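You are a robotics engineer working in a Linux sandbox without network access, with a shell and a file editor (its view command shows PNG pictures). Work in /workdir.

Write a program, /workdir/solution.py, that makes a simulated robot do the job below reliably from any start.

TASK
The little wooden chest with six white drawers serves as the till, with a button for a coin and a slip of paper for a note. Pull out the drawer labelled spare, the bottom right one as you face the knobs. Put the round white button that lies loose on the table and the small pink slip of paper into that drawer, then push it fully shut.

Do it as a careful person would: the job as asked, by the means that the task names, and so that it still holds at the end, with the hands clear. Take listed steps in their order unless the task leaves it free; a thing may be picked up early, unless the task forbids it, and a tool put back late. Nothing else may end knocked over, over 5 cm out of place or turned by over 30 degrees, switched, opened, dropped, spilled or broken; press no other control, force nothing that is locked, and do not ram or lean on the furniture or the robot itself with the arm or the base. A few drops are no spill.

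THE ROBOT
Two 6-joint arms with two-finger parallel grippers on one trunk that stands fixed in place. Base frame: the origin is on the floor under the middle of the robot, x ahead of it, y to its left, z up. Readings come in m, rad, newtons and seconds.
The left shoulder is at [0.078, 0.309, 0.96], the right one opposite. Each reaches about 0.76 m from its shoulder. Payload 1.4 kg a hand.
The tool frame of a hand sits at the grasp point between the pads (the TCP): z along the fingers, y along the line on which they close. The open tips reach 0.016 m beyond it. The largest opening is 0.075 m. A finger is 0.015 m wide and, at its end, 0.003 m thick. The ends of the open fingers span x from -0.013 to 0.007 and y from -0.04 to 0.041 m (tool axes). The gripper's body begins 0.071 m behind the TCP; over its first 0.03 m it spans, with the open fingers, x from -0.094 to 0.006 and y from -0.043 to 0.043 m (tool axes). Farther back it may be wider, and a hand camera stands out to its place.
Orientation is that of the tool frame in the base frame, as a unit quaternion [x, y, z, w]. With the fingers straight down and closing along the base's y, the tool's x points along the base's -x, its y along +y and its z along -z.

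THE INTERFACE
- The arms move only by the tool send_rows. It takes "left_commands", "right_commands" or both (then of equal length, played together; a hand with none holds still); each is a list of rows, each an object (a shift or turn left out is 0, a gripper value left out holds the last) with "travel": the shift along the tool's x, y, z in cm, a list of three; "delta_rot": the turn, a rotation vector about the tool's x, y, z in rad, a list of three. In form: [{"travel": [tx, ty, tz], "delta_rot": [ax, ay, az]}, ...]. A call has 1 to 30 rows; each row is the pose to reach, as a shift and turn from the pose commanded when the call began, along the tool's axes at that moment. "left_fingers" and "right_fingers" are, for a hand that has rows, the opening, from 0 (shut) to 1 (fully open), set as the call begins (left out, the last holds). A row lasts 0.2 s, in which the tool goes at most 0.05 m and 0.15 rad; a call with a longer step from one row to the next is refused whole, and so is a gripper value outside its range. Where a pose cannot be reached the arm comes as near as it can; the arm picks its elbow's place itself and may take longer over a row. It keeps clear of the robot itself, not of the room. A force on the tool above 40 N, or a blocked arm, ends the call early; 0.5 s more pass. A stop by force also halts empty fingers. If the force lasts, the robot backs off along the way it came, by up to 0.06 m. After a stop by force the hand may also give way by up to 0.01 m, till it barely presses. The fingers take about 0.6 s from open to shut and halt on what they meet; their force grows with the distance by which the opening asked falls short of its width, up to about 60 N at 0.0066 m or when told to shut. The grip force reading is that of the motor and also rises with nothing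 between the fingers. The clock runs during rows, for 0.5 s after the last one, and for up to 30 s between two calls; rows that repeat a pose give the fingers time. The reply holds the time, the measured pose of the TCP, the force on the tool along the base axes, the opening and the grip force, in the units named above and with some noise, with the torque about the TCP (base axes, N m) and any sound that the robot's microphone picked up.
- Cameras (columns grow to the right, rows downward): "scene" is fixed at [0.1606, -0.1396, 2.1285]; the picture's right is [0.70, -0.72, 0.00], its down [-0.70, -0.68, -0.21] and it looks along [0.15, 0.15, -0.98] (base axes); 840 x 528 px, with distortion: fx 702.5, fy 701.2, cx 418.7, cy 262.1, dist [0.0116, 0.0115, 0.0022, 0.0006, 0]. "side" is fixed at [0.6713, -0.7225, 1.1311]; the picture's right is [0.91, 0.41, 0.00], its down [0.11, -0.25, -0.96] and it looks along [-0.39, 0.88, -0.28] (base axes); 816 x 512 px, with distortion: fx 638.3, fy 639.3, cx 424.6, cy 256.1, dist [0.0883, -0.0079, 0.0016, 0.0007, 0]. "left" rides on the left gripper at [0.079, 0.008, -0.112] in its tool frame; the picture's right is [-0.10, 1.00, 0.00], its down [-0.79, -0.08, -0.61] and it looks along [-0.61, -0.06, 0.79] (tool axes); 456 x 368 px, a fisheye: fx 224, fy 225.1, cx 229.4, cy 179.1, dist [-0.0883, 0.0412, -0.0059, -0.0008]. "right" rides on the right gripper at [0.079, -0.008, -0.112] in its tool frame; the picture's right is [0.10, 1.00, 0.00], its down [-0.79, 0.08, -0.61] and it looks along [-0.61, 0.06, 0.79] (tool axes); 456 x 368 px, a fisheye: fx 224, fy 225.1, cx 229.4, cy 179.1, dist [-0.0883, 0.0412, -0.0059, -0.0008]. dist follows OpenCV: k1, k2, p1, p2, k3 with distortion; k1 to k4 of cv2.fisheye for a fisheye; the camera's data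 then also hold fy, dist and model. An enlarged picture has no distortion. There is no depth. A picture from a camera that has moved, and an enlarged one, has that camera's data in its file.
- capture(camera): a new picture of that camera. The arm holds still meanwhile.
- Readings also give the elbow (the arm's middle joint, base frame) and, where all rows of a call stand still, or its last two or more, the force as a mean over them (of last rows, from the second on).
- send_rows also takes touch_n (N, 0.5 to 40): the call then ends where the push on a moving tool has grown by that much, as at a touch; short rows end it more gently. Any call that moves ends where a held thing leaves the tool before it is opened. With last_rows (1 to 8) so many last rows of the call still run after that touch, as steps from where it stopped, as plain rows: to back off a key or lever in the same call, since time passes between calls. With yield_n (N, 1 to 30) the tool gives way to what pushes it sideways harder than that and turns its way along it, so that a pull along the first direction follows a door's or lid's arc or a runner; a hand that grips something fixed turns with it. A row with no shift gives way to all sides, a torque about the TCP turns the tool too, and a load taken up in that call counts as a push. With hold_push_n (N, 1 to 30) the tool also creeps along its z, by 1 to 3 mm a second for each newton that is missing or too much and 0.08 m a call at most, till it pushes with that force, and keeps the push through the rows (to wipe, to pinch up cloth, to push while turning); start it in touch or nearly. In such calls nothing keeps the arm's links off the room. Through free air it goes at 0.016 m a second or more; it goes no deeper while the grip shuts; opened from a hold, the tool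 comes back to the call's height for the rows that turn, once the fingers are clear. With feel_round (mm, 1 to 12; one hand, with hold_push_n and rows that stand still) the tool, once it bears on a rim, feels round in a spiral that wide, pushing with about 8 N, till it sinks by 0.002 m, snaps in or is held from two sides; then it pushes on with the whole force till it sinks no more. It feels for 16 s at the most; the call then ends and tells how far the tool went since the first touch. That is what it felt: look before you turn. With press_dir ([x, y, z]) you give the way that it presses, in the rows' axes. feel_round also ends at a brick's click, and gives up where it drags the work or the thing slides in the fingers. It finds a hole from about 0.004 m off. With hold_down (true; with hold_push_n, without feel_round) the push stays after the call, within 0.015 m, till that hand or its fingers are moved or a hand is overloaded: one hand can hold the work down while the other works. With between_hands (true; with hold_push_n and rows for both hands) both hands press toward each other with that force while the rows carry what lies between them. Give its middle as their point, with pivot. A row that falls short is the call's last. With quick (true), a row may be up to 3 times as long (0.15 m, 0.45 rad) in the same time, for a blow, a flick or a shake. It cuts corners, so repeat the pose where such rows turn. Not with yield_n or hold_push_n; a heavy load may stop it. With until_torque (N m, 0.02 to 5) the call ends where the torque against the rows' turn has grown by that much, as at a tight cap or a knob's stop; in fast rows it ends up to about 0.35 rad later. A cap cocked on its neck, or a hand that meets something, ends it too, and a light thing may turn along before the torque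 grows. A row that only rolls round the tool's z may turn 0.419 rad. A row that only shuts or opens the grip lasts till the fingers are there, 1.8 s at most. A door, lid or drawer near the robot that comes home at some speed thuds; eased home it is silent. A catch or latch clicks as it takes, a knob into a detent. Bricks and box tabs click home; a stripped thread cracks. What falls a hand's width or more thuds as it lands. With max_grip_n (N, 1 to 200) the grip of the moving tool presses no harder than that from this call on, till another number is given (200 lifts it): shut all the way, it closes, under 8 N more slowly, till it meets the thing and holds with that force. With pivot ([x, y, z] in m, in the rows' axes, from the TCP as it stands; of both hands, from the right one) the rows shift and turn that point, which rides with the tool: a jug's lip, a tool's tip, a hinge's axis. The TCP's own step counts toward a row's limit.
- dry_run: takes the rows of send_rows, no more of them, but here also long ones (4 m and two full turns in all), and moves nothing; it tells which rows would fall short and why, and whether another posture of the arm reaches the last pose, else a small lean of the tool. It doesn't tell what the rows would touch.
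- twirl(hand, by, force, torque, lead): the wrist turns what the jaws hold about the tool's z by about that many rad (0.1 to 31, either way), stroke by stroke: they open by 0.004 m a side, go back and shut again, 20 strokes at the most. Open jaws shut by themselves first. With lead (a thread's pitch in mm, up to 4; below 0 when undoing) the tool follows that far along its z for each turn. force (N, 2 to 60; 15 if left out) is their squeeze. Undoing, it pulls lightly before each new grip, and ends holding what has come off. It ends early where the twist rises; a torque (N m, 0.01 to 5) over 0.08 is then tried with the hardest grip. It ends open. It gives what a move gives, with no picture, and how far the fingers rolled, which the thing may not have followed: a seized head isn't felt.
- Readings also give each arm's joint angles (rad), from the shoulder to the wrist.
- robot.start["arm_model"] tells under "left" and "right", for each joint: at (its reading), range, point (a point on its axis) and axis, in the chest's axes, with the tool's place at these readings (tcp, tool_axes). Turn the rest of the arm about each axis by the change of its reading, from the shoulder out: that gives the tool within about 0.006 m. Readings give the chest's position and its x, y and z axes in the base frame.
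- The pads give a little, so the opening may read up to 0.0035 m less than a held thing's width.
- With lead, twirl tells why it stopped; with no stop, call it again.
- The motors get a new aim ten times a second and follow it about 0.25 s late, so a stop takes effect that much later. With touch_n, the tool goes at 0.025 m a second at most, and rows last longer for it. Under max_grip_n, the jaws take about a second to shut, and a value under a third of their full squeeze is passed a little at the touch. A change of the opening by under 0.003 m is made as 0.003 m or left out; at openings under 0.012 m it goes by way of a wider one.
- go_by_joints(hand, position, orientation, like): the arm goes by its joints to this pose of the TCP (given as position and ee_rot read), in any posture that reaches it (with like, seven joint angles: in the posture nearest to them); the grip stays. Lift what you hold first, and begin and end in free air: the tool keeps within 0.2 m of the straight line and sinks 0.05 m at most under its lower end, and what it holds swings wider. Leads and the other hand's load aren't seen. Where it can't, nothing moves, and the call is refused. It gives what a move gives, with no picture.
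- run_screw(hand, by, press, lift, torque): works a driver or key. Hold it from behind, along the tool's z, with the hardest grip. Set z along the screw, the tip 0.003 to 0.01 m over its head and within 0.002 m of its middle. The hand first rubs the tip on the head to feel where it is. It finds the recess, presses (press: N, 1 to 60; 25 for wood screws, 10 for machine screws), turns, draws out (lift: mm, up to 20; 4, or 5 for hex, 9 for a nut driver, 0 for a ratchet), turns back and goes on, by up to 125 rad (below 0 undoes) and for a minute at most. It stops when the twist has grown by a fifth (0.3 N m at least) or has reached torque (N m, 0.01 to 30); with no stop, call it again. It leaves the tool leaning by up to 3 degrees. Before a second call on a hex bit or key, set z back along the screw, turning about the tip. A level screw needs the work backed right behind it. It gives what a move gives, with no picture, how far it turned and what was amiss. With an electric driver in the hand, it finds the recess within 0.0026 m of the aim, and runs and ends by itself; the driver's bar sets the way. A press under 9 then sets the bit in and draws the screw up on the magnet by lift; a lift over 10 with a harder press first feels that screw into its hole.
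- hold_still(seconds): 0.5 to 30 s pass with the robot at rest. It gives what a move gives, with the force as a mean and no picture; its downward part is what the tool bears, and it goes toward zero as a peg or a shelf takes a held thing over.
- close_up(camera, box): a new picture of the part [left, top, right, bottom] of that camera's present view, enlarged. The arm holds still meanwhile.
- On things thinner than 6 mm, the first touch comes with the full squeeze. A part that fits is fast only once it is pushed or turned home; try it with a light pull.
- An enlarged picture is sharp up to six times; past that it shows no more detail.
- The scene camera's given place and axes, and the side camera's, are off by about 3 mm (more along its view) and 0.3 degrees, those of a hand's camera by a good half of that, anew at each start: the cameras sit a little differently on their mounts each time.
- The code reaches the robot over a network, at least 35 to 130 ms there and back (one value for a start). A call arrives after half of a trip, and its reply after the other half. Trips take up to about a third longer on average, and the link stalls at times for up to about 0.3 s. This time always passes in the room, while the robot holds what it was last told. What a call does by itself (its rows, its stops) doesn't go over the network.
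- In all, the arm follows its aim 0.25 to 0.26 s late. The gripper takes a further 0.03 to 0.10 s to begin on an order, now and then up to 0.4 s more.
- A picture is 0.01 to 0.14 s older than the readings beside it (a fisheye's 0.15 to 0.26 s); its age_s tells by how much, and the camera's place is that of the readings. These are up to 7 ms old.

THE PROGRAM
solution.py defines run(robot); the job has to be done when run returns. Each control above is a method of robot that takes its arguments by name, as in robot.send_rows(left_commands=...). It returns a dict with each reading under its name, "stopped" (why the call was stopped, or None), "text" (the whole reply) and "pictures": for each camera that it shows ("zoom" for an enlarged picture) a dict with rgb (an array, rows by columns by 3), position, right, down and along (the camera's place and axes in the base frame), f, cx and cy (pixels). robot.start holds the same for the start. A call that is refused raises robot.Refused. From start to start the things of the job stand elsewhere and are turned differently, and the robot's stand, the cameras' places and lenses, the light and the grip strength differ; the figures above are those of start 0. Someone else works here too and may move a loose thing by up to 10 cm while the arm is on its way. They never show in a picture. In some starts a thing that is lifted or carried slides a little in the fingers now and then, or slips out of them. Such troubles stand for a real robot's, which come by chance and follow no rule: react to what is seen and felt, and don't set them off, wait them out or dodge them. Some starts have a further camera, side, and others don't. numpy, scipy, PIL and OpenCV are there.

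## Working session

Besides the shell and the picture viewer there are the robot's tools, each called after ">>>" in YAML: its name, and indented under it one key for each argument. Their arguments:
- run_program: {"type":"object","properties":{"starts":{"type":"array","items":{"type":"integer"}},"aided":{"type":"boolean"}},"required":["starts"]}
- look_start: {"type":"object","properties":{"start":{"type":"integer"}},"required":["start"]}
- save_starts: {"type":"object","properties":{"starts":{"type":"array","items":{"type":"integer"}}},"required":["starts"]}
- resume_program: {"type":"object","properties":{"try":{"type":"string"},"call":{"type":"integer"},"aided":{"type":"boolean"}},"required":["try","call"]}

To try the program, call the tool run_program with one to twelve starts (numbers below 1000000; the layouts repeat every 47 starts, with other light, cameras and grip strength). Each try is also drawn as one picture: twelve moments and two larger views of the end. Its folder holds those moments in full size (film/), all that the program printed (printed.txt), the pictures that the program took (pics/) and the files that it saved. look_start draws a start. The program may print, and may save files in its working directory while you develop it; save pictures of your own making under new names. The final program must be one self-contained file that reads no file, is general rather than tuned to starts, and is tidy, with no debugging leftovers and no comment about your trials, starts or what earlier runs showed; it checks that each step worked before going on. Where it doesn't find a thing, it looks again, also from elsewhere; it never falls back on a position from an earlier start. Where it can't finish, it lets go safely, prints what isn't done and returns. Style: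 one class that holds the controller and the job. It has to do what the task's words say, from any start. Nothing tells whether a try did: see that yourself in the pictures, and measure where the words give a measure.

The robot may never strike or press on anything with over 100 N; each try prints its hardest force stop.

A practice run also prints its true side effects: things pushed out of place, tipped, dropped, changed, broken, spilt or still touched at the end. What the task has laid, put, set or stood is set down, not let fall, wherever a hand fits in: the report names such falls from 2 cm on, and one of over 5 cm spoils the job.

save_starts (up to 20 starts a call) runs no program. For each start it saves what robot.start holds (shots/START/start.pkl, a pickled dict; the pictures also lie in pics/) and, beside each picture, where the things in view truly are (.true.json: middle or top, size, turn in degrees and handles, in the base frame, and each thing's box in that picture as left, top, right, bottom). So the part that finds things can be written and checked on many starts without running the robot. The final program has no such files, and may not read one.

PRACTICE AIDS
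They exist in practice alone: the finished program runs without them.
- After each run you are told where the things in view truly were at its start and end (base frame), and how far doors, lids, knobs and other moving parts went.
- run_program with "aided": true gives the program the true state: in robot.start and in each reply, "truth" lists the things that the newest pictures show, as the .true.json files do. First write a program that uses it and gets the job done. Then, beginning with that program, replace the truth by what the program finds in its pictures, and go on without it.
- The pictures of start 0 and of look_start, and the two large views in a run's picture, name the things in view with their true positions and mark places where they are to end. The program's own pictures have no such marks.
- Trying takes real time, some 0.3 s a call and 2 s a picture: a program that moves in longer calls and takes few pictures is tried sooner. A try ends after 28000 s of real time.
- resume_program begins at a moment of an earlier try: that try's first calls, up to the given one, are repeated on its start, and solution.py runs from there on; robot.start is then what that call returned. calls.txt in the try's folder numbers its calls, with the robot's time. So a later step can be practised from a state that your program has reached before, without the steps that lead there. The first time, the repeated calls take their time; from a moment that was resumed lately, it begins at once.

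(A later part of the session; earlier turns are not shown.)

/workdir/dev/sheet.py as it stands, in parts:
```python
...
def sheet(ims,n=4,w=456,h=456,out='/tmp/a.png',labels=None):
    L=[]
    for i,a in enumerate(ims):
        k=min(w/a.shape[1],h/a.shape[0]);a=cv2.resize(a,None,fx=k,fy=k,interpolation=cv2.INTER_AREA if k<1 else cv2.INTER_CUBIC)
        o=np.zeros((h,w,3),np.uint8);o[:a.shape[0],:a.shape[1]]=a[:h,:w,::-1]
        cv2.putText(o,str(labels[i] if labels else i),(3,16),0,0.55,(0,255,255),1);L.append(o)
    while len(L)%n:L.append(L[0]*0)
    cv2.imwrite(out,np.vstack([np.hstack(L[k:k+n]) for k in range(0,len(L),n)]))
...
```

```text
truly, at the end (base frame, m): spare drawer middle [0.459, 0.03, 0.782], slid to 0.0 (shut 0.0, open 0.095); button middle [0.46, 0.029, 0.773], turned -97.0 degrees; pink offcut of collage paper middle [0.476, 0.031, 0.774], its own corners [[0.469, 0.003, 0.774], [0.504, 0.038, 0.771], [0.483, 0.059, 0.773], [0.448, 0.024, 0.775]], 100% lying open; buttons drawer middle [0.459, 0.03, 0.838], slid to 0.0 (shut 0.0, open 0.095); brown offcut of collage paper middle [0.283, 0.545, 0.761], its own corners [[0.263, 0.523, 0.76], [0.311, 0.538, 0.76], [0.302, 0.566, 0.76], [0.254, 0.552, 0.76]], 100% lying open; papered torso middle [0.171, 0.517, 0.766], turned -45.0 degrees; blossoms drawer middle [0.386, 0.103, 0.838], slid to 0.0 (shut 0.0, open 0.095); pearl flourish middle [0.23, 0.611, 0.762], turned -45.0 degrees; white torso middle [0.118, 0.57, 0.766], turned -45.0 degrees; trim chest middle [0.399, 0.117, 0.819], turned -45.0 degrees; white paper rose middle [0.627, 0.018, 0.772], turned -180.0 degrees; cameos drawer middle [0.386, 0.103, 0.782], slid to 0.0 (shut 0.0, open 0.095); pearl flourish middle [0.201, 0.64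, 0.762], turned -45.0 degrees; white paper rose middle [0.66, -0.016, 0.772], turned -82.0 degrees; flourish card middle [0.187, 0.654, 0.76], turned -45.0 degrees; buds drawer middle [0.312, 0.177, 0.838], slid to 0.0 (shut 0.0, open 0.095)
truly, parts that move: spare drawer slides from 0 (shut) to 95 (open) mm: 0 at the start, 0 to 93.6 on the way, 0 at the end; buds drawer slides from 0 (shut) to 95 (open) mm: 0 at the start, 0 to 0 on the way, 0 at the end; blossoms drawer slides from 0 (shut) to 95 (open) mm: 0 at the start, 0 to 0 on the way, 0 at the end; glue sticks drawer slides from 0 (shut) to 95 (open) mm: 0 at the start, 0 to 0 on the way, 0 at the end; cameos drawer slides from 0 (shut) to 95 (open) mm: 0 at the start, 0 to 0 on the way, 0 at the end; buttons drawer slides from 0 (shut) to 95 (open) mm: 0 at the start, 0 to 0 on the way, 0 at the end
Done: the button and the slip are in the drawer, and it is shut.

start 3041: the program ran to its end; ended at 244 s after 188 calls; force stops 0; side effects: none; picture: runs/042_start3041/film.png
truly, at the start (base frame, m): spare drawer middle [0.459, 0.03, 0.782], slid to 0.0 (shut 0.0, open 0.095); button middle [0.544, -0.037, 0.762], turned 176.0 degrees; pink offcut of collage paper middle [0.276, 0.035, 0.761], its own corners [[0.276, 0.006, 0.76], [0.301, 0.05, 0.76], [0.275, 0.065, 0.76], [0.25, 0.021, 0.76]], 100% lying open; buds drawer middle [0.312, 0.177, 0.838], slid to 0.0 (shut 0.0, open 0.095); blossoms drawer middle [0.386, 0.103, 0.838], slid to 0.0 (shut 0.0, open 0.095); trim chest middle [0.399, 0.117, 0.819], turned -45.0 degrees; glue sticks drawer middle [0.312, 0.177, 0.782], slid to 0.0 (shut 0.0, open 0.095); cameos drawer middle [0.386, 0.103, 0.782], slid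 to 0.0 (shut 0.0, open 0.095); buttons drawer middle [0.459, 0.03, 0.838], slid to 0.0 (shut 0.0, open 0.095); pearl-trimmed dress form middle [0.581, 0.315, 0.872], turned -57.0 degrees; peach-rose dress form middle [0.503, 0.361, 0.779], turned -38.0 degrees; white paper rose middle [0.627, 0.018, 0.772], turned -180.0 degrees
truly, at the end (base frame, m): spare drawer middle [0.459, 0.03, 0.782], slid to 0.0 (shut 0.0, open 0.095); button middle [0.459, 0.029, 0.773], turned 162.0 degrees; pink offcut of collage paper middle [0.483, 0.021, 0.774], its own corners [[0.468, -0.004, 0.771], [0.512, 0.019, 0.771], [0.498, 0.046, 0.774], [0.454, 0.022, 0.776]], 100% lying open; buttons drawer middle [0.459, 0.03, 0.838], slid to 0.0 (shut 0.0, open 0.095); brown offcut of collage paper middle [0.283, 0.545, 0.761], its own corners [[0.263, 0.523, 0.76], [0.311, 0.538, 0.76], [0.302, 0.566, 0.76], [0.254, 0.552, 0.76]], 100% lying open; papered torso middle [0.171, 0.517, 0.766], turned -45.0 degrees; blossoms drawer middle [0.386, 0.103, 0.838], slid to 0.0 (shut 0.0, open 0.095); pearl flourish middle [0.23, 0.611, 0.762], turned -45.0 degrees; trim chest middle [0.399, 0.117, 0.819], turned -45.0 degrees; white paper rose middle [0.627, 0.018, 0.772], turned -180.0 degrees; white torso middle [0.118, 0.57, 0.766], turned -45.0 degrees; cameos drawer middle [0.386, 0.103, 0.782], slid to 0.0 (shut 0.0, open 0.095); white paper rose middle [0.66, -0.016, 0.772], turned -82.0 degrees; pearl flourish middle [0.201, 0.64, 0.762], turned -45.0 degrees; buds drawer middle [0.312, 0.177, 0.838], slid to 0.0 (shut 0.0, open 0.095); flourish card middle [0.187, 0.654, 0.76], turned -45.0 degrees
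truly, parts that move: spare drawer slides from 0 (shut) to 95 (open) mm: 0 at the start, 0 to 95 on the way, 0 at the end; buds drawer slides from 0 (shut) to 95 (open) mm: 0 at the start, 0 to 0 on the way, 0 at the end; blossoms drawer slides from 0 (shut) to 95 (open) mm: 0 at the start, 0 to 0 on the way, 0 at the end; glue sticks drawer slides from 0 (shut) to 95 (open) mm: 0 at the start, 0 to 0 on the way, 0 at the end; cameos drawer slides from 0 (shut) to 95 (open) mm: 0 at the start, 0 to 0 on the way, 0 at the end; buttons drawer slides from 0 (shut) to 95 (open) mm: 0 at the start, 0 to 0 on the way, 0 at the end
Done: the button and the slip are in the drawer, and it is shut.

start 3045: the program ran to its end; ended at 259 s after 189 calls; force stops 0; side effects: none; picture: runs/042_start3045/film.png
truly, at the start (base frame, m): spare drawer middle [0.459, 0.03, 0.782], slid to 0.0 (shut 0.0, open 0.095); button middle [0.535, -0.025, 0.762], turned 148.0 degrees; pink offcut of collage paper middle [0.276, 0.035, 0.761], its own corners [[0.276, 0.006, 0.76], [0.301, 0.05, 0.76], [0.275, 0.065, 0.76], [0.25, 0.021, 0.76]], 100% lying open; brown offcut of collage paper middle [0.283, 0.545, 0.761], its own corners [[0.263, 0.523, 0.76], [0.311, 0.538, 0.76], [0.302, 0.566, 0.76], [0.254, 0.552, 0.76]], 100% lying open; papered torso middle [0.171, 0.517, 0.766], turned -45.0 degrees; pearl flourish middle [0.23, 0.611, 0.762], turned -45.0 degrees; white torso middle [0.118, 0.57, 0.766], turned -45.0 degrees; pearl flourish middle [0.201, 0.64, 0.762], turned -45.0 degrees; buttons drawer middle [0.459, 0.03, 0.838], slid to 0.0 (shut 0.0, open 0.095); flourish card middle [0.187, 0.654, 0.76], turned -45.0 degrees; buds drawer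 middle [0.312, 0.177, 0.838], slid to 0.0 (shut 0.0, open 0.095); rhinestone flourish middle [0.172, 0.669, 0.762], turned -45.0 degrees; blossoms drawer middle [0.386, 0.103, 0.838], slid to 0.0 (shut 0.0, open 0.095); peach-rose dress form middle [0.503, 0.361, 0.779], turned -38.0 degrees; white lace strip middle [0.233, 0.7, 0.761], its own corners [[0.163, 0.758, 0.76], [0.278, 0.622, 0.76], [0.303, 0.642, 0.76], [0.187, 0.779, 0.761]], 100% lying open; bare torso middle [0.065, 0.623, 0.766], turned -45.0 degrees
truly, at the end (base frame, m): spare drawer middle [0.459, 0.03, 0.782], slid to -0.0 (shut 0.0, open 0.095); button middle [0.456, 0.031, 0.773], turned 147.0 degrees; pink offcut of collage paper middle [0.467, 0.027, 0.774], its own corners [[0.461, -0.002, 0.773], [0.494, 0.036, 0.771], [0.472, 0.056, 0.774], [0.439, 0.018, 0.776]], 100% lying open; buttons drawer middle [0.459, 0.03, 0.838], slid to 0.0 (shut 0.0, open 0.095); brown offcut of collage paper middle [0.283, 0.545, 0.761], its own corners [[0.263, 0.523, 0.76], [0.311, 0.538, 0.76], [0.302, 0.566, 0.76], [0.254, 0.552, 0.76]], 100% lying open; papered torso middle [0.171, 0.517, 0.766], turned -45.0 degrees; blossoms drawer middle [0.386, 0.103, 0.838], slid to 0.0 (shut 0.0, open 0.095); pearl flourish middle [0.23, 0.611, 0.762], turned -45.0 degrees; white torso middle [0.118, 0.57, 0.766], turned -45.0 degrees; trim chest middle [0.399, 0.117, 0.819], turned -45.0 degrees; white paper rose middle [0.627, 0.018, 0.772], turned -180.0 degrees; pearl flourish middle [0.201, 0.64, 0.762], turned -45.0 degrees; cameos drawer middle [0.386, 0.103, 0.782], slid to 0.0 (shut 0.0, open 0.095); white paper rose middle [0.66, -0.016, 0.772], turned -82.0 degrees; flourish card middle [0.187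, 0.654, 0.76], turned -45.0 degrees; buds drawer middle [0.312, 0.177, 0.838], slid to 0.0 (shut 0.0, open 0.095)
truly, parts that move: spare drawer slides from 0 (shut) to 95 (open) mm: 0 at the start, 0 to 95 on the way, -0 at the end; buttons drawer slides from 0 (shut) to 95 (open) mm: 0 at the start, 0 to 0 on the way, 0 at the end; buds drawer slides from 0 (shut) to 95 (open) mm: 0 at the start, 0 to 0 on the way, 0 at the end; blossoms drawer slides from 0 (shut) to 95 (open) mm: 0 at the start, 0 to 0 on the way, 0 at the end; cameos drawer slides from 0 (shut) to 95 (open) mm: 0 at the start, 0 to 0 on the way, 0 at the end; glue sticks drawer slides from 0 (shut) to 95 (open) mm: 0 at the start, 0 to 0 on the way, 0 at the end
Done: the button and the slip are in the drawer, and it is shut.

start 3048: the program ran to its end; ended at 277 s after 216 calls; force stops 0; side effects: none; picture: runs/042_start3048/film.png
truly, at the start (base frame, m): spare drawer middle [0.459, 0.03, 0.782], slid to 0.0 (shut 0.0, open 0.095); button middle [0.428, -0.047, 0.762], turned -112.0 degrees; pink offcut of collage paper middle [0.276, 0.035, 0.761], its own corners [[0.276, 0.006, 0.76], [0.301, 0.05, 0.76], [0.275, 0.065, 0.76], [0.25, 0.021, 0.76]], 100% lying open; buds drawer middle [0.312, 0.177, 0.838], slid to 0.0 (shut 0.0, open 0.095); blossoms drawer middle [0.386, 0.103, 0.838], slid to 0.0 (shut 0.0, open 0.095); trim chest middle [0.399, 0.117, 0.819], turned -45.0 degrees; glue sticks drawer middle [0.312, 0.177, 0.782], slid to 0.0 (shut 0.0, open 0.095); cameos drawer middle [0.386, 0.103, 0.782], slid to 0.0 (shut 0.0, open 0.095); buttons drawer middle [0.459, 0.03, 0.838], slid to 0.0 (shut 0.0, open 0.095); pearl-trimmed dress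 form middle [0.581, 0.315, 0.872], turned -57.0 degrees; peach-rose dress form middle [0.503, 0.361, 0.779], turned -38.0 degrees; white paper rose middle [0.627, 0.018, 0.772], turned -180.0 degrees
truly, at the end (base frame, m): spare drawer middle [0.459, 0.03, 0.782], slid to -0.0 (shut 0.0, open 0.095); button middle [0.46, 0.032, 0.773], turned -155.0 degrees; pink offcut of collage paper middle [0.47, 0.036, 0.774], its own corners [[0.467, 0.007, 0.774], [0.497, 0.046, 0.772], [0.474, 0.065, 0.773], [0.443, 0.025, 0.775]], 100% lying open; buttons drawer middle [0.459, 0.03, 0.838], slid to 0.0 (shut 0.0, open 0.095); brown offcut of collage paper middle [0.283, 0.545, 0.761], its own corners [[0.263, 0.523, 0.76], [0.311, 0.538, 0.76], [0.302, 0.566, 0.76], [0.254, 0.552, 0.76]], 100% lying open; papered torso middle [0.171, 0.517, 0.766], turned -45.0 degrees; blossoms drawer middle [0.386, 0.103, 0.838], slid to 0.0 (shut 0.0, open 0.095); pearl flourish middle [0.23, 0.611, 0.762], turned -45.0 degrees; white paper rose middle [0.627, 0.018, 0.772], turned -180.0 degrees; trim chest middle [0.399, 0.117, 0.819], turned -45.0 degrees; white torso middle [0.118, 0.57, 0.766], turned -45.0 degrees; white paper rose middle [0.66, -0.016, 0.772], turned -82.0 degrees; cameos drawer middle [0.386, 0.103, 0.782], slid to 0.0 (shut 0.0, open 0.095); pearl flourish middle [0.201, 0.64, 0.762], turned -45.0 degrees; buds drawer middle [0.312, 0.177, 0.838], slid to 0.0 (shut 0.0, open 0.095); flourish card middle [0.187, 0.654, 0.76], turned -45.0 degrees
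truly, parts that move: spare drawer slides from 0 (shut) to 95 (open) mm: 0 at the start, 0 to 95 on the way, -0 at the end; buds drawer slides from 0 (shut) to 95 (open) mm: 0 at the start, 0 to 0 on the way, 0 at the end; blossoms drawer slides from 0 (shut) to 95 (open) mm: 0 at the start, 0 to 0 on the way, 0 at the end; glue sticks drawer slides from 0 (shut) to 95 (open) mm: 0 at the start, 0 to 0 on the way, 0 at the end; cameos drawer slides from 0 (shut) to 95 (open) mm: 0 at the start, 0 to 0 on the way, 0 at the end; buttons drawer slides from 0 (shut) to 95 (open) mm: 0 at the start, 0 to 0 on the way, 0 at the end
Done: the button and the slip are in the drawer, and it is shut.

start 3054: the program ran to its end; ended at 241 s after 185 calls; force stops 0; side effects: none; picture: runs/042_start3054/film.png
truly, at the start (base frame, m): spare drawer middle [0.424, 0.065, 0.782], slid to 0.0 (shut 0.0, open 0.095); button middle [0.534, -0.002, 0.762], turned 154.0 degrees; pink offcut of collage paper middle [0.24, 0.071, 0.761], its own corners [[0.241, 0.042, 0.76], [0.266, 0.085, 0.76], [0.24, 0.1, 0.76], [0.215, 0.057, 0.76]], 100% lying open; brown offcut of collage paper middle [0.247, 0.58, 0.761], its own corners [[0.228, 0.558, 0.76], [0.276, 0.573, 0.76], [0.267, 0.601, 0.76], [0.219, 0.587, 0.76]], 100% lying open; papered torso middle [0.136, 0.553, 0.766], turned -45.0 degrees; buds drawer middle [0.277, 0.212, 0.838], slid to 0.0 (shut 0.0, open 0.095); pearl flourish middle [0.195, 0.646, 0.762], turned -45.0 degrees; peach-rose dress form middle [0.468, 0.396, 0.779], turned -38.0 degrees; white torso middle [0.082, 0.606, 0.766], turned -45.0 degrees; glue sticks drawer middle [0.277, 0.212, 0.782], slid to 0.0 (shut 0.0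, open 0.095); pearl-trimmed dress form middle [0.546, 0.35, 0.872], turned -57.0 degrees; pearl flourish middle [0.166, 0.675, 0.762], turned -45.0 degrees; kraft paper sheet middle [0.499, 0.414, 0.761], its own corners [[0.183, 0.433, 0.76], [0.528, 0.087, 0.76], [0.826, 0.385, 0.76], [0.481, 0.73, 0.76]], 100% lying open; flourish card middle [0.152, 0.689, 0.76], turned -45.0 degrees; rhinestone flourish middle [0.137, 0.704, 0.762], turned -45.0 degrees; trim chest middle [0.364, 0.152, 0.819], turned -45.0 degrees
truly, at the end (base frame, m): spare drawer middle [0.424, 0.065, 0.782], slid to 0.0 (shut 0.0, open 0.095); button middle [0.423, 0.065, 0.773], turned 154.0 degrees; pink offcut of collage paper middle [0.438, 0.066, 0.774], its own corners [[0.432, 0.038, 0.773], [0.466, 0.074, 0.771], [0.445, 0.095, 0.773], [0.41, 0.059, 0.776]], 100% lying open; buttons drawer middle [0.424, 0.065, 0.838], slid to 0.0 (shut 0.0, open 0.095); brown offcut of collage paper middle [0.247, 0.58, 0.761], its own corners [[0.228, 0.558, 0.76], [0.276, 0.573, 0.76], [0.267, 0.601, 0.76], [0.219, 0.587, 0.76]], 100% lying open; papered torso middle [0.136, 0.553, 0.766], turned -45.0 degrees; blossoms drawer middle [0.351, 0.139, 0.838], slid to 0.0 (shut 0.0, open 0.095); buds drawer middle [0.277, 0.212, 0.838], slid to 0.0001 (shut 0.0, open 0.095); trim chest middle [0.364, 0.152, 0.819], turned -45.0 degrees; white paper rose middle [0.592, 0.053, 0.772], turned -180.0 degrees; cameos drawer middle [0.351, 0.139, 0.782], slid to 0.0 (shut 0.0, open 0.095); pearl flourish middle [0.195, 0.646, 0.762], turned -45.0 degrees; white paper rose middle [0.625, 0.019, 0.772], turned -82.0 degrees; peach-rose dress form middle [0.468, 0.396, 0.779], turned -38.0 degrees; white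 torso middle [0.082, 0.606, 0.766], turned -45.0 degrees; green rose tray middle [0.626, 0.053, 0.767], turned -45.0 degrees
truly, parts that move: spare drawer slides from 0 (shut) to 95 (open) mm: 0 at the start, 0 to 94.2 on the way, 0 at the end; buds drawer slides from 0 (shut) to 95 (open) mm: 0 at the start, 0 to 0.1 on the way, 0.1 at the end; glue sticks drawer slides from 0 (shut) to 95 (open) mm: 0 at the start, 0 to 0 on the way, 0 at the end; buttons drawer slides from 0 (shut) to 95 (open) mm: 0 at the start, 0 to 0 on the way, 0 at the end; blossoms drawer slides from 0 (shut) to 95 (open) mm: 0 at the start, 0 to 0 on the way, 0 at the end; cameos drawer slides from 0 (shut) to 95 (open) mm: 0 at the start, 0 to 0 on the way, 0 at the end
Done: the button and the slip are in the drawer, and it is shut.

start 3013: the program ran to its end; ended at 274 s after 207 calls; force stops 0; side effects: none; picture: runs/042_start3013/film.png
truly, at the start (base frame, m): spare drawer middle [0.459, 0.03, 0.782], slid to 0.0 (shut 0.0, open 0.095); button middle [0.357, -0.11, 0.762], turned 57.0 degrees; pink offcut of collage paper middle [0.276, 0.035, 0.761], its own corners [[0.276, 0.006, 0.76], [0.301, 0.05, 0.76], [0.275, 0.065, 0.76], [0.25, 0.021, 0.76]], 100% lying open; buds drawer middle [0.312, 0.177, 0.838], slid to 0.0 (shut 0.0, open 0.095); blossoms drawer middle [0.386, 0.103, 0.838], slid to 0.0 (shut 0.0, open 0.095); trim chest middle [0.4, 0.117, 0.819], turned -45.0 degrees; glue sticks drawer middle [0.312, 0.177, 0.782], slid to 0.0 (shut 0.0, open 0.095); cameos drawer middle [0.386, 0.103, 0.782], slid to 0.0 (shut 0.0, open 0.095); buttons drawer middle [0.459, 0.03, 0.838], slid to 0.0 (shut 0.0, open 0.095); pearl-trimmed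 dress form middle [0.581, 0.314, 0.872], turned -57.0 degrees; peach-rose dress form middle [0.504, 0.361, 0.779], turned -38.0 degrees; white paper rose middle [0.627, 0.018, 0.772], turned -180.0 degrees
truly, at the end (base frame, m): spare drawer middle [0.459, 0.03, 0.782], slid to 0.0 (shut 0.0, open 0.095); button middle [0.465, 0.033, 0.773], turned 43.0 degrees; pink offcut of collage paper middle [0.475, 0.033, 0.774], its own corners [[0.468, 0.005, 0.774], [0.503, 0.04, 0.772], [0.482, 0.061, 0.773], [0.447, 0.026, 0.775]], 100% lying open; buttons drawer middle [0.459, 0.03, 0.838], slid to 0.0 (shut 0.0, open 0.095); brown offcut of collage paper middle [0.283, 0.544, 0.761], its own corners [[0.263, 0.523, 0.76], [0.311, 0.537, 0.76], [0.302, 0.566, 0.76], [0.255, 0.552, 0.76]], 100% lying open; papered torso middle [0.171, 0.517, 0.766], turned -45.0 degrees; blossoms drawer middle [0.386, 0.103, 0.838], slid to 0.0 (shut 0.0, open 0.095); pearl flourish middle [0.23, 0.611, 0.762], turned -45.0 degrees; trim chest middle [0.4, 0.117, 0.819], turned -45.0 degrees; white paper rose middle [0.627, 0.018, 0.772], turned -180.0 degrees; cameos drawer middle [0.386, 0.103, 0.782], slid to 0.0 (shut 0.0, open 0.095); white paper rose middle [0.66, -0.016, 0.772], turned -82.0 degrees; white torso middle [0.118, 0.57, 0.766], turned -45.0 degrees; pearl flourish middle [0.201, 0.64, 0.762], turned -45.0 degrees; buds drawer middle [0.312, 0.177, 0.838], slid to 0.0 (shut 0.0, open 0.095); green rose tray middle [0.661, 0.018, 0.767], turned -45.0 degrees
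truly, parts that move: spare drawer slides from 0 (shut) to 95 (open) mm: 0 at the start, 0 to 95 on the way, 0 at the end; buds drawer slides from 0 (shut) to 95 (open) mm: 0 at the start, 0 to 0 on the way, 0 at the end; blossoms drawer slides from 0 (shut) to 95 (open) mm: 0 at the start, 0 to 0 on the way, 0 at the end; glue sticks drawer slides from 0 (shut) to 95 (open) mm: 0 at the start, 0 to 0 on the way, 0 at the end; cameos drawer slides from 0 (shut) to 95 (open) mm: 0 at the start, 0 to 0 on the way, 0 at the end; buttons drawer slides from 0 (shut) to 95 (open) mm: 0 at the start, 0 to 0 on the way, 0 at the end
Done: the button and the slip are in the drawer, and it is shut.
```

View /workdir/runs/042_start3022/film.png

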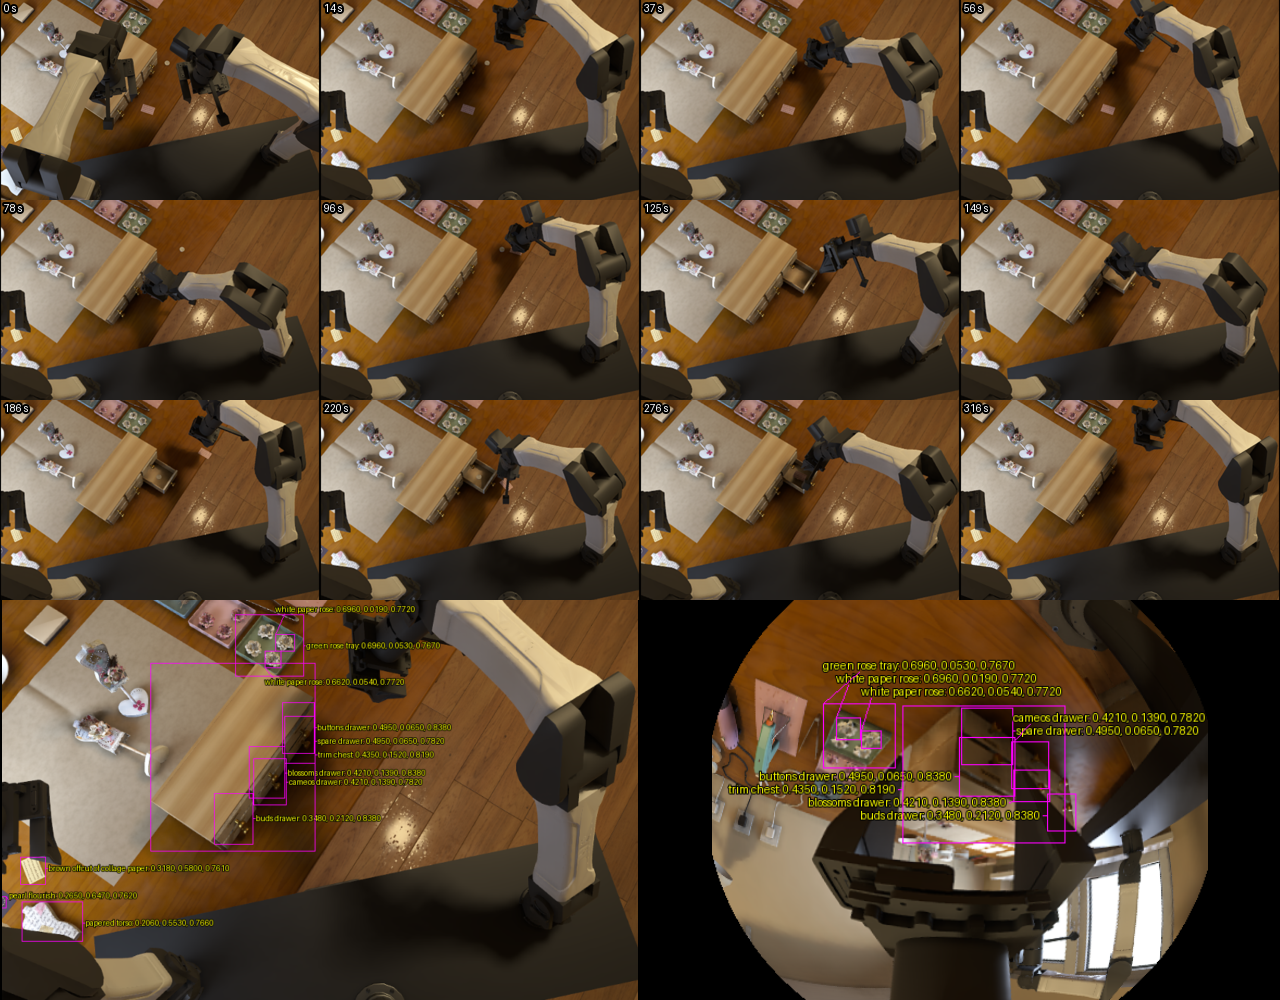

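```bash
cd /workdir && ls runs/042_start3022 runs/042_start3022/film; grep -il "thud" runs/042_*/*.txt; grep -i -h -o "sound[^;]*" runs/042_*/calls.txt | sort | uniq -c | head; sed -n 120,245p runs/042_start3022/calls.txt | cut -c1-170
```

```text
runs/042_start3022:
calls.txt
film
film.png
pics
printed.txt
solution.py

runs/042_start3022/film:
00_0s.png
01_14s.png
02_37s.png
03_56s.png
04_78s.png
05_96s.png
06_125s.png
07_149s.png
08_186s.png
09_220s.png
10_276s.png
11_316s.png
120 148.5 s send_rows
121 149.3 s send_rows
122 150.3 s hold_still
123 150.4 s close_up
124 151.9 s send_rows
125 152.7 s send_rows
126 153.5 s send_rows
127 154.8 s send_rows
128 156.4 s send_rows
129 157.7 s send_rows
130 159.3 s send_rows
131 160.5 s send_rows
132 162.5 s send_rows
133 164.5 s send_rows
134 166.3 s send_rows
135 168.7 s send_rows
136 169.8 s hold_still
137 169.9 s close_up
138 170.7 s close_up
139 173.5 s send_rows
140 174.7 s hold_still
141 174.8 s close_up
142 174.9 s close_up
143 176.8 s send_rows
144 178.0 s send_rows
145 179.5 s send_rows
146 180.6 s send_rows
147 182.0 s send_rows
148 183.4 s send_rows
149 185.0 s send_rows
150 186.2 s send_rows
151 187.2 s hold_still
152 187.3 s close_up
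153 187.7 s close_up
154 192.2 s send_rows
155 193.5 s send_rows
156 194.6 s hold_still
157 194.6 s close_up
158 196.1 s send_rows
159 196.8 s send_rows
160 197.7 s send_rows
161 198.5 s send_rows
162 200.1 s send_rows
163 200.9 s send_rows
164 201.7 s send_rows
165 202.5 s send_rows
166 203.3 s send_rows
167 205.4 s send_rows
168 207.4 s send_rows
169 211.7 s send_rows
170 214.1 s send_rows
171 215.1 s hold_still
172 215.2 s close_up
173 216.0 s capture
174 216.4 s close_up
175 220.0 s send_rows
176 221.1 s hold_still
177 221.2 s close_up
178 221.6 s close_up
179 223.2 s send_rows
180 224.3 s send_rows
181 225.7 s send_rows
182 226.9 s send_rows
183 228.3 s send_rows
184 229.5 s send_rows
185 230.6 s send_rows
186 231.8 s send_rows
187 233.0 s send_rows
188 234.2 s send_rows
189 235.4 s send_rows
190 236.6 s send_rows
191 237.8 s send_rows
192 239.2 s send_rows
193 240.4 s send_rows
194 241.4 s hold_still
195 241.5 s close_up
196 241.8 s close_up
197 245.3 s send_rows
198 246.7 s send_rows
199 247.8 s hold_still
200 247.8 s close_up
201 249.1 s send_rows
202 250.0 s send_rows
203 250.8 s send_rows
204 251.5 s send_rows
205 253.1 s send_rows
206 253.9 s send_rows
207 256.1 s send_rows
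208 258.0 s send_rows
209 260.2 s send_rows
210 261.9 s send_rows
211 263.0 s hold_still
212 263.1 s close_up
213 264.2 s send_rows
214 265.0 s send_rows
215 265.8 s send_rows
216 266.5 s send_rows
217 267.9 s send_rows
218 269.9 s send_rows
219 271.1 s send_rows
220 272.4 s send_rows
221 273.8 s send_rows
222 276.0 s send_rows
223 279.8 s send_rows
224 281.7 s send_rows
225 282.8 s hold_still
226 282.9 s close_up
227 283.8 s close_up
228 286.5 s send_rows
229 288.5 s send_rows
230 289.6 s hold_still
231 289.6 s close_up
232 291.1 s send_rows
233 294.1 s send_rows
234 296.1 s send_rows
235 301.9 s send_rows
236 304.3 s send_rows
237 306.1 s send_rows
238 310.3 s send_rows
239 311.9 s send_rows
240 312.9 s hold_still
241 313.0 s close_up
242 313.5 s close_up
243 315.2 s send_rows
244 316.3 s hold_still
245 316.4 s close_up
```

```bash
cd /workdir && ls runs/042_start3022/pics | grep png | tr '\n' ' '; cat dev/sheet.py
```

```text
000_left.png 000_right.png 000_scene.png 000_side.png 002_scene.png 006_zoom.png 009_zoom.png 013_zoom.png 014_zoom.png 018_zoom.png 019_right.png 022_zoom.png 023_right.png 027_zoom.png 028_right.png 029_zoom.png 031_zoom.png 032_right.png 033_zoom.png 037_zoom.png 038_zoom.png 062_zoom.png 063_right.png 065_zoom.png 069_zoom.png 070_zoom.png 101_zoom.png 102_zoom.png 107_zoom.png 127_zoom.png 128_zoom.png 132_zoom.png 133_zoom.png 146_zoom.png 162_zoom.png 163_zoom.png 166_zoom.png 167_zoom.png 179_zoom.png 180_zoom.png 184_zoom.png 201_zoom.png 202_right.png 203_zoom.png 207_zoom.png 208_zoom.png 226_zoom.png 227_zoom.png 232_zoom.png 245_zoom.png 260_zoom.png 261_zoom.png 265_zoom.png 277_zoom.png 278_zoom.png 281_zoom.png import pickle,sys,cv2,numpy as np,glob
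def run(d):
    d=str(d).split('_');return glob.glob(f'/workdir/runs/{int(d[0]):03d}_'+(f'start{d[1]}' if d[1:] else '*'))[0]
def load(d): return pickle.load(open(run(d)+'/log.pkl','rb'))
def sheet(ims,n=4,w=456,h=456,out='/tmp/a.png',labels=None):
    L=[]
    for i,a in enumerate(ims):
        k=min(w/a.shape[1],h/a.shape[0]);a=cv2.resize(a,None,fx=k,fy=k,interpolation=cv2.INTER_AREA if k<1 else cv2.INTER_CUBIC)
        o=np.zeros((h,w,3),np.uint8);o[:a.shape[0],:a.shape[1]]=a[:h,:w,::-1]
        cv2.putText(o,str(labels[i] if labels else i),(3,16),0,0.55,(0,255,255),1);L.append(o)
    while len(L)%n:L.append(L[0]*0)
    cv2.imwrite(out,np.vstack([np.hstack(L[k:k+n]) for k in range(0,len(L),n)]))
if __name__=='__main__':
    P=[e for e in load(sys.argv[1])['log'] if e[0]=='pic']
    n,w,h=map(int,sys.argv[2].split(','));ids=[int(x) for x in sys.argv[3:]] or range(len(P))
    sheet([P[i][2]['rgb'] for i in ids],n,w,h,labels=[f'{i} {P[i][1]}' for i in ids])
```

```bash
cd /workdir && python - <<'E'
import sys;sys.path.insert(0,'dev')
from sheet import sheet
import cv2
n=['180_zoom','184_zoom','201_zoom','202_right','203_zoom','208_zoom','227_zoom','261_zoom']
sheet([cv2.imread(f'runs/042_start3022/pics/{x}.png')[:,:,::-1] for x in n],4,380,330,labels=n)
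E
```

```text
(no output)
```

View /tmp/a.png

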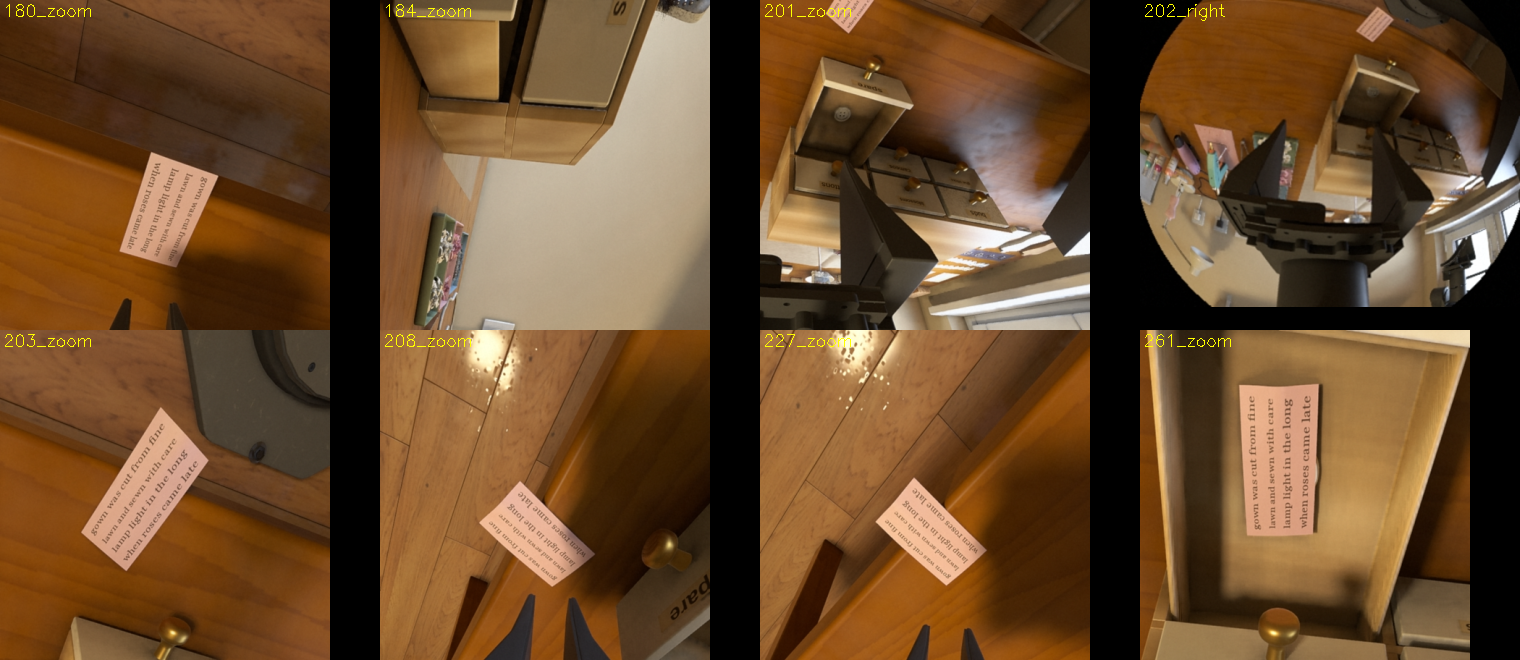

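>>> run_program:
  starts: [3102,3104,3109,3111,3118,3120,3122,3130,3132,3137,3144,3146]
  aided: false

```text
start 3102: the program ran to its end; ended at 235 s after 173 calls; force stops 0; side effects: none; picture: runs/043_start3102/film.png
truly, at the start (base frame, m): spare drawer middle [0.459, 0.03, 0.782], slid to 0.0 (shut 0.0, open 0.095); button middle [0.594, -0.138, 0.762], turned 123.0 degrees; pink offcut of collage paper middle [0.276, 0.035, 0.761], its own corners [[0.276, 0.006, 0.76], [0.301, 0.05, 0.76], [0.275, 0.065, 0.76], [0.25, 0.021, 0.76]], 100% lying open; buds drawer middle [0.312, 0.177, 0.838], slid to 0.0 (shut 0.0, open 0.095); blossoms drawer middle [0.386, 0.103, 0.838], slid to 0.0 (shut 0.0, open 0.095); trim chest middle [0.399, 0.117, 0.819], turned -45.0 degrees; glue sticks drawer middle [0.312, 0.177, 0.782], slid to 0.0 (shut 0.0, open 0.095); cameos drawer middle [0.386, 0.103, 0.782], slid to 0.0 (shut 0.0, open 0.095); buttons drawer middle [0.459, 0.03, 0.838], slid to 0.0 (shut 0.0, open 0.095); pearl-trimmed dress form middle [0.581, 0.315, 0.872], turned -57.0 degrees; peach-rose dress form middle [0.503, 0.361, 0.779], turned -38.0 degrees; white paper rose middle [0.627, 0.018, 0.772], turned -180.0 degrees
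truly, at the end (base frame, m): spare drawer middle [0.46, 0.03, 0.782], slid to -0.0 (shut 0.0, open 0.095); button middle [0.457, 0.029, 0.773], turned 123.0 degrees; pink offcut of collage paper middle [0.475, 0.029, 0.774], its own corners [[0.468, 0.001, 0.773], [0.503, 0.037, 0.771], [0.481, 0.057, 0.771], [0.447, 0.021, 0.776]], 100% lying open; buttons drawer middle [0.46, 0.03, 0.838], slid to 0.0 (shut 0.0, open 0.095); brown offcut of collage paper middle [0.283, 0.545, 0.761], its own corners [[0.263, 0.523, 0.76], [0.311, 0.538, 0.76], [0.302, 0.566, 0.76], [0.254, 0.552, 0.76]], 100% lying open; papered torso middle [0.171, 0.517, 0.766], turned -45.0 degrees; blossoms drawer middle [0.386, 0.103, 0.838], slid to 0.0 (shut 0.0, open 0.095); pearl flourish middle [0.23, 0.611, 0.762], turned -45.0 degrees; trim chest middle [0.4, 0.117, 0.819], turned -45.0 degrees; white paper rose middle [0.627, 0.018, 0.772], turned -180.0 degrees; white torso middle [0.118, 0.57, 0.766], turned -45.0 degrees; cameos drawer middle [0.386, 0.103, 0.782], slid to 0.0 (shut 0.0, open 0.095); white paper rose middle [0.66, -0.016, 0.772], turned -82.0 degrees; pearl flourish middle [0.201, 0.64, 0.762], turned -45.0 degrees; buds drawer middle [0.312, 0.177, 0.838], slid to 0.0 (shut 0.0, open 0.095); flourish card middle [0.187, 0.654, 0.76], turned -45.0 degrees
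truly, parts that move: spare drawer slides from 0 (shut) to 95 (open) mm: 0 at the start, 0 to 95 on the way, -0 at the end; buds drawer slides from 0 (shut) to 95 (open) mm: 0 at the start, 0 to 0 on the way, 0 at the end; blossoms drawer slides from 0 (shut) to 95 (open) mm: 0 at the start, 0 to 0 on the way, 0 at the end; glue sticks drawer slides from 0 (shut) to 95 (open) mm: 0 at the start, 0 to 0 on the way, 0 at the end; cameos drawer slides from 0 (shut) to 95 (open) mm: 0 at the start, 0 to 0 on the way, 0 at the end; buttons drawer slides from 0 (shut) to 95 (open) mm: 0 at the start, 0 to 0 on the way, 0 at the end
Done: the button and the slip are in the drawer, and it is shut.

start 3104: the program ran to its end; ended at 261 s after 190 calls; force stops 0; side effects: none; picture: runs/043_start3104/film.png
truly, at the start (base frame, m): spare drawer middle [0.459, 0.03, 0.782], slid to 0.0 (shut 0.0, open 0.095); button middle [0.487, -0.246, 0.762], turned -58.0 degrees; pink offcut of collage paper middle [0.276, 0.035, 0.761], its own corners [[0.276, 0.006, 0.76], [0.301, 0.05, 0.76], [0.275, 0.065, 0.76], [0.25, 0.021, 0.76]], 100% lying open; brown offcut of collage paper middle [0.283, 0.545, 0.761], its own corners [[0.263, 0.523, 0.76], [0.311, 0.538, 0.76], [0.302, 0.566, 0.76], [0.254, 0.552, 0.76]], 100% lying open; papered torso middle [0.171, 0.517, 0.766], turned -45.0 degrees; buds drawer middle [0.312, 0.177, 0.838], slid to 0.0 (shut 0.0, open 0.095); buttons drawer middle [0.459, 0.03, 0.838], slid to 0.0 (shut 0.0, open 0.095); pearl flourish middle [0.23, 0.611, 0.762], turned -45.0 degrees; blossoms drawer middle [0.386, 0.103, 0.838], slid to 0.0 (shut 0.0, open 0.095); peach-rose dress form middle [0.503, 0.361, 0.779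], turned -38.0 degrees; white torso middle [0.118, 0.57, 0.766], turned -45.0 degrees; glue sticks drawer middle [0.312, 0.177, 0.782], slid to 0.0 (shut 0.0, open 0.095); pearl flourish middle [0.201, 0.64, 0.762], turned -45.0 degrees; pearl-trimmed dress form middle [0.581, 0.315, 0.872], turned -57.0 degrees; flourish card middle [0.187, 0.654, 0.76], turned -45.0 degrees; trim chest middle [0.399, 0.117, 0.819], turned -45.0 degrees
truly, at the end (base frame, m): spare drawer middle [0.459, 0.03, 0.782], slid to 0.0 (shut 0.0, open 0.095); button middle [0.458, 0.031, 0.773], turned -75.0 degrees; pink offcut of collage paper middle [0.472, 0.03, 0.774], its own corners [[0.464, 0.002, 0.773], [0.5, 0.037, 0.771], [0.479, 0.058, 0.773], [0.443, 0.023, 0.776]], 100% lying open; buttons drawer middle [0.459, 0.03, 0.838], slid to 0.0 (shut 0.0, open 0.095); brown offcut of collage paper middle [0.283, 0.545, 0.761], its own corners [[0.263, 0.523, 0.76], [0.311, 0.538, 0.76], [0.302, 0.566, 0.76], [0.254, 0.552, 0.76]], 100% lying open; papered torso middle [0.171, 0.517, 0.766], turned -45.0 degrees; blossoms drawer middle [0.386, 0.103, 0.838], slid to 0.0 (shut 0.0, open 0.095); buds drawer middle [0.312, 0.177, 0.838], slid to 0.0 (shut 0.0, open 0.095); trim chest middle [0.399, 0.117, 0.819], turned -45.0 degrees; white paper rose middle [0.627, 0.018, 0.772], turned -180.0 degrees; pearl flourish middle [0.23, 0.611, 0.762], turned -45.0 degrees; cameos drawer middle [0.386, 0.103, 0.782], slid to 0.0 (shut 0.0, open 0.095); white paper rose middle [0.66, -0.016, 0.772], turned -82.0 degrees; peach-rose dress form middle [0.503, 0.361, 0.779], turned -38.0 degrees; white torso middle [0.118, 0.57, 0.766], turned -45.0 degrees; glue sticks drawer middle [0.312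, 0.177, 0.782], slid to 0.0 (shut 0.0, open 0.095)
truly, parts that move: spare drawer slides from 0 (shut) to 95 (open) mm: 0 at the start, 0 to 95 on the way, 0 at the end; buds drawer slides from 0 (shut) to 95 (open) mm: 0 at the start, 0 to 0 on the way, 0 at the end; buttons drawer slides from 0 (shut) to 95 (open) mm: 0 at the start, 0 to 0 on the way, 0 at the end; blossoms drawer slides from 0 (shut) to 95 (open) mm: 0 at the start, 0 to 0 on the way, 0 at the end; glue sticks drawer slides from 0 (shut) to 95 (open) mm: 0 at the start, 0 to 0 on the way, 0 at the end; cameos drawer slides from 0 (shut) to 95 (open) mm: 0 at the start, 0 to 0 on the way, 0 at the end
Done: the button and the slip are in the drawer, and it is shut.

start 3109: the program ran to its end; ended at 237 s after 185 calls; force stops 0; side effects: none; picture: runs/043_start3109/film.png
truly, at the start (base frame, m): spare drawer middle [0.459, 0.1, 0.782], slid to 0.0 (shut 0.0, open 0.095); button middle [0.489, -0.161, 0.762], turned -113.0 degrees; pink offcut of collage paper middle [0.276, 0.106, 0.761], its own corners [[0.276, 0.077, 0.76], [0.301, 0.12, 0.76], [0.275, 0.135, 0.76], [0.25, 0.092, 0.76]], 100% lying open; buds drawer middle [0.312, 0.247, 0.838], slid to 0.0 (shut 0.0, open 0.095); papered torso middle [0.171, 0.588, 0.766], turned -45.0 degrees; brown offcut of collage paper middle [0.283, 0.615, 0.761], its own corners [[0.263, 0.594, 0.76], [0.311, 0.608, 0.76], [0.302, 0.637, 0.76], [0.255, 0.622, 0.76]], 100% lying open; glue sticks drawer middle [0.312, 0.247, 0.782], slid to 0.0 (shut 0.0, open 0.095); pearl flourish middle [0.23, 0.682, 0.762], turned -45.0 degrees; white torso middle [0.118, 0.641, 0.766], turned -45.0 degrees; peach-rose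 dress form middle [0.504, 0.431, 0.779], turned -38.0 degrees; pearl flourish middle [0.201, 0.711, 0.762], turned -45.0 degrees; blossoms drawer middle [0.386, 0.174, 0.838], slid to 0.0 (shut 0.0, open 0.095); pearl-trimmed dress form middle [0.581, 0.385, 0.872], turned -57.0 degrees; trim chest middle [0.4, 0.187, 0.819], turned -45.0 degrees; flourish card middle [0.187, 0.725, 0.76], turned -45.0 degrees; kraft paper sheet middle [0.534, 0.45, 0.761], its own corners [[0.218, 0.468, 0.76], [0.564, 0.123, 0.76], [0.861, 0.421, 0.76], [0.516, 0.766, 0.76]], 100% lying open
truly, at the end (base frame, m): spare drawer middle [0.459, 0.1, 0.782], slid to 0.0 (shut 0.0, open 0.095); button middle [0.46, 0.103, 0.773], turned -136.0 degrees; pink offcut of collage paper middle [0.473, 0.098, 0.774], its own corners [[0.466, 0.07, 0.772], [0.501, 0.106, 0.771], [0.48, 0.127, 0.774], [0.445, 0.091, 0.776]], 100% lying open; buttons drawer middle [0.459, 0.1, 0.838], slid to 0.0 (shut 0.0, open 0.095); buds drawer middle [0.312, 0.247, 0.838], slid to 0.0 (shut 0.0, open 0.095); papered torso middle [0.171, 0.588, 0.766], turned -45.0 degrees; blossoms drawer middle [0.386, 0.174, 0.838], slid to 0.0 (shut 0.0, open 0.095); brown offcut of collage paper middle [0.283, 0.615, 0.761], its own corners [[0.263, 0.594, 0.76], [0.311, 0.608, 0.76], [0.302, 0.637, 0.76], [0.255, 0.622, 0.76]], 100% lying open; trim chest middle [0.4, 0.187, 0.819], turned -45.0 degrees; white paper rose middle [0.627, 0.089, 0.772], turned -180.0 degrees; cameos drawer middle [0.386, 0.174, 0.782], slid to 0.0 (shut 0.0, open 0.095); glue sticks drawer middle [0.312, 0.247, 0.782], slid to 0.0 (shut 0.0, open 0.095); white paper rose middle [0.66, 0.054, 0.772], turned -82.0 degrees; pearl flourish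 middle [0.23, 0.682, 0.762], turned -45.0 degrees; white torso middle [0.118, 0.641, 0.766], turned -45.0 degrees; green rose tray middle [0.661, 0.088, 0.767], turned -45.0 degrees
truly, parts that move: spare drawer slides from 0 (shut) to 95 (open) mm: 0 at the start, 0 to 95 on the way, 0 at the end; buds drawer slides from 0 (shut) to 95 (open) mm: 0 at the start, 0 to 0 on the way, 0 at the end; glue sticks drawer slides from 0 (shut) to 95 (open) mm: 0 at the start, 0 to 0 on the way, 0 at the end; blossoms drawer slides from 0 (shut) to 95 (open) mm: 0 at the start, 0 to 0 on the way, 0 at the end; buttons drawer slides from 0 (shut) to 95 (open) mm: 0 at the start, 0 to 0 on the way, 0 at the end; cameos drawer slides from 0 (shut) to 95 (open) mm: 0 at the start, 0 to 0 on the way, 0 at the end
Done: the button and the slip are in the drawer, and it is shut.

start 3111: the program ran to its end; ended at 228 s after 177 calls; force stops 0; side effects: none; picture: runs/043_start3111/film.png
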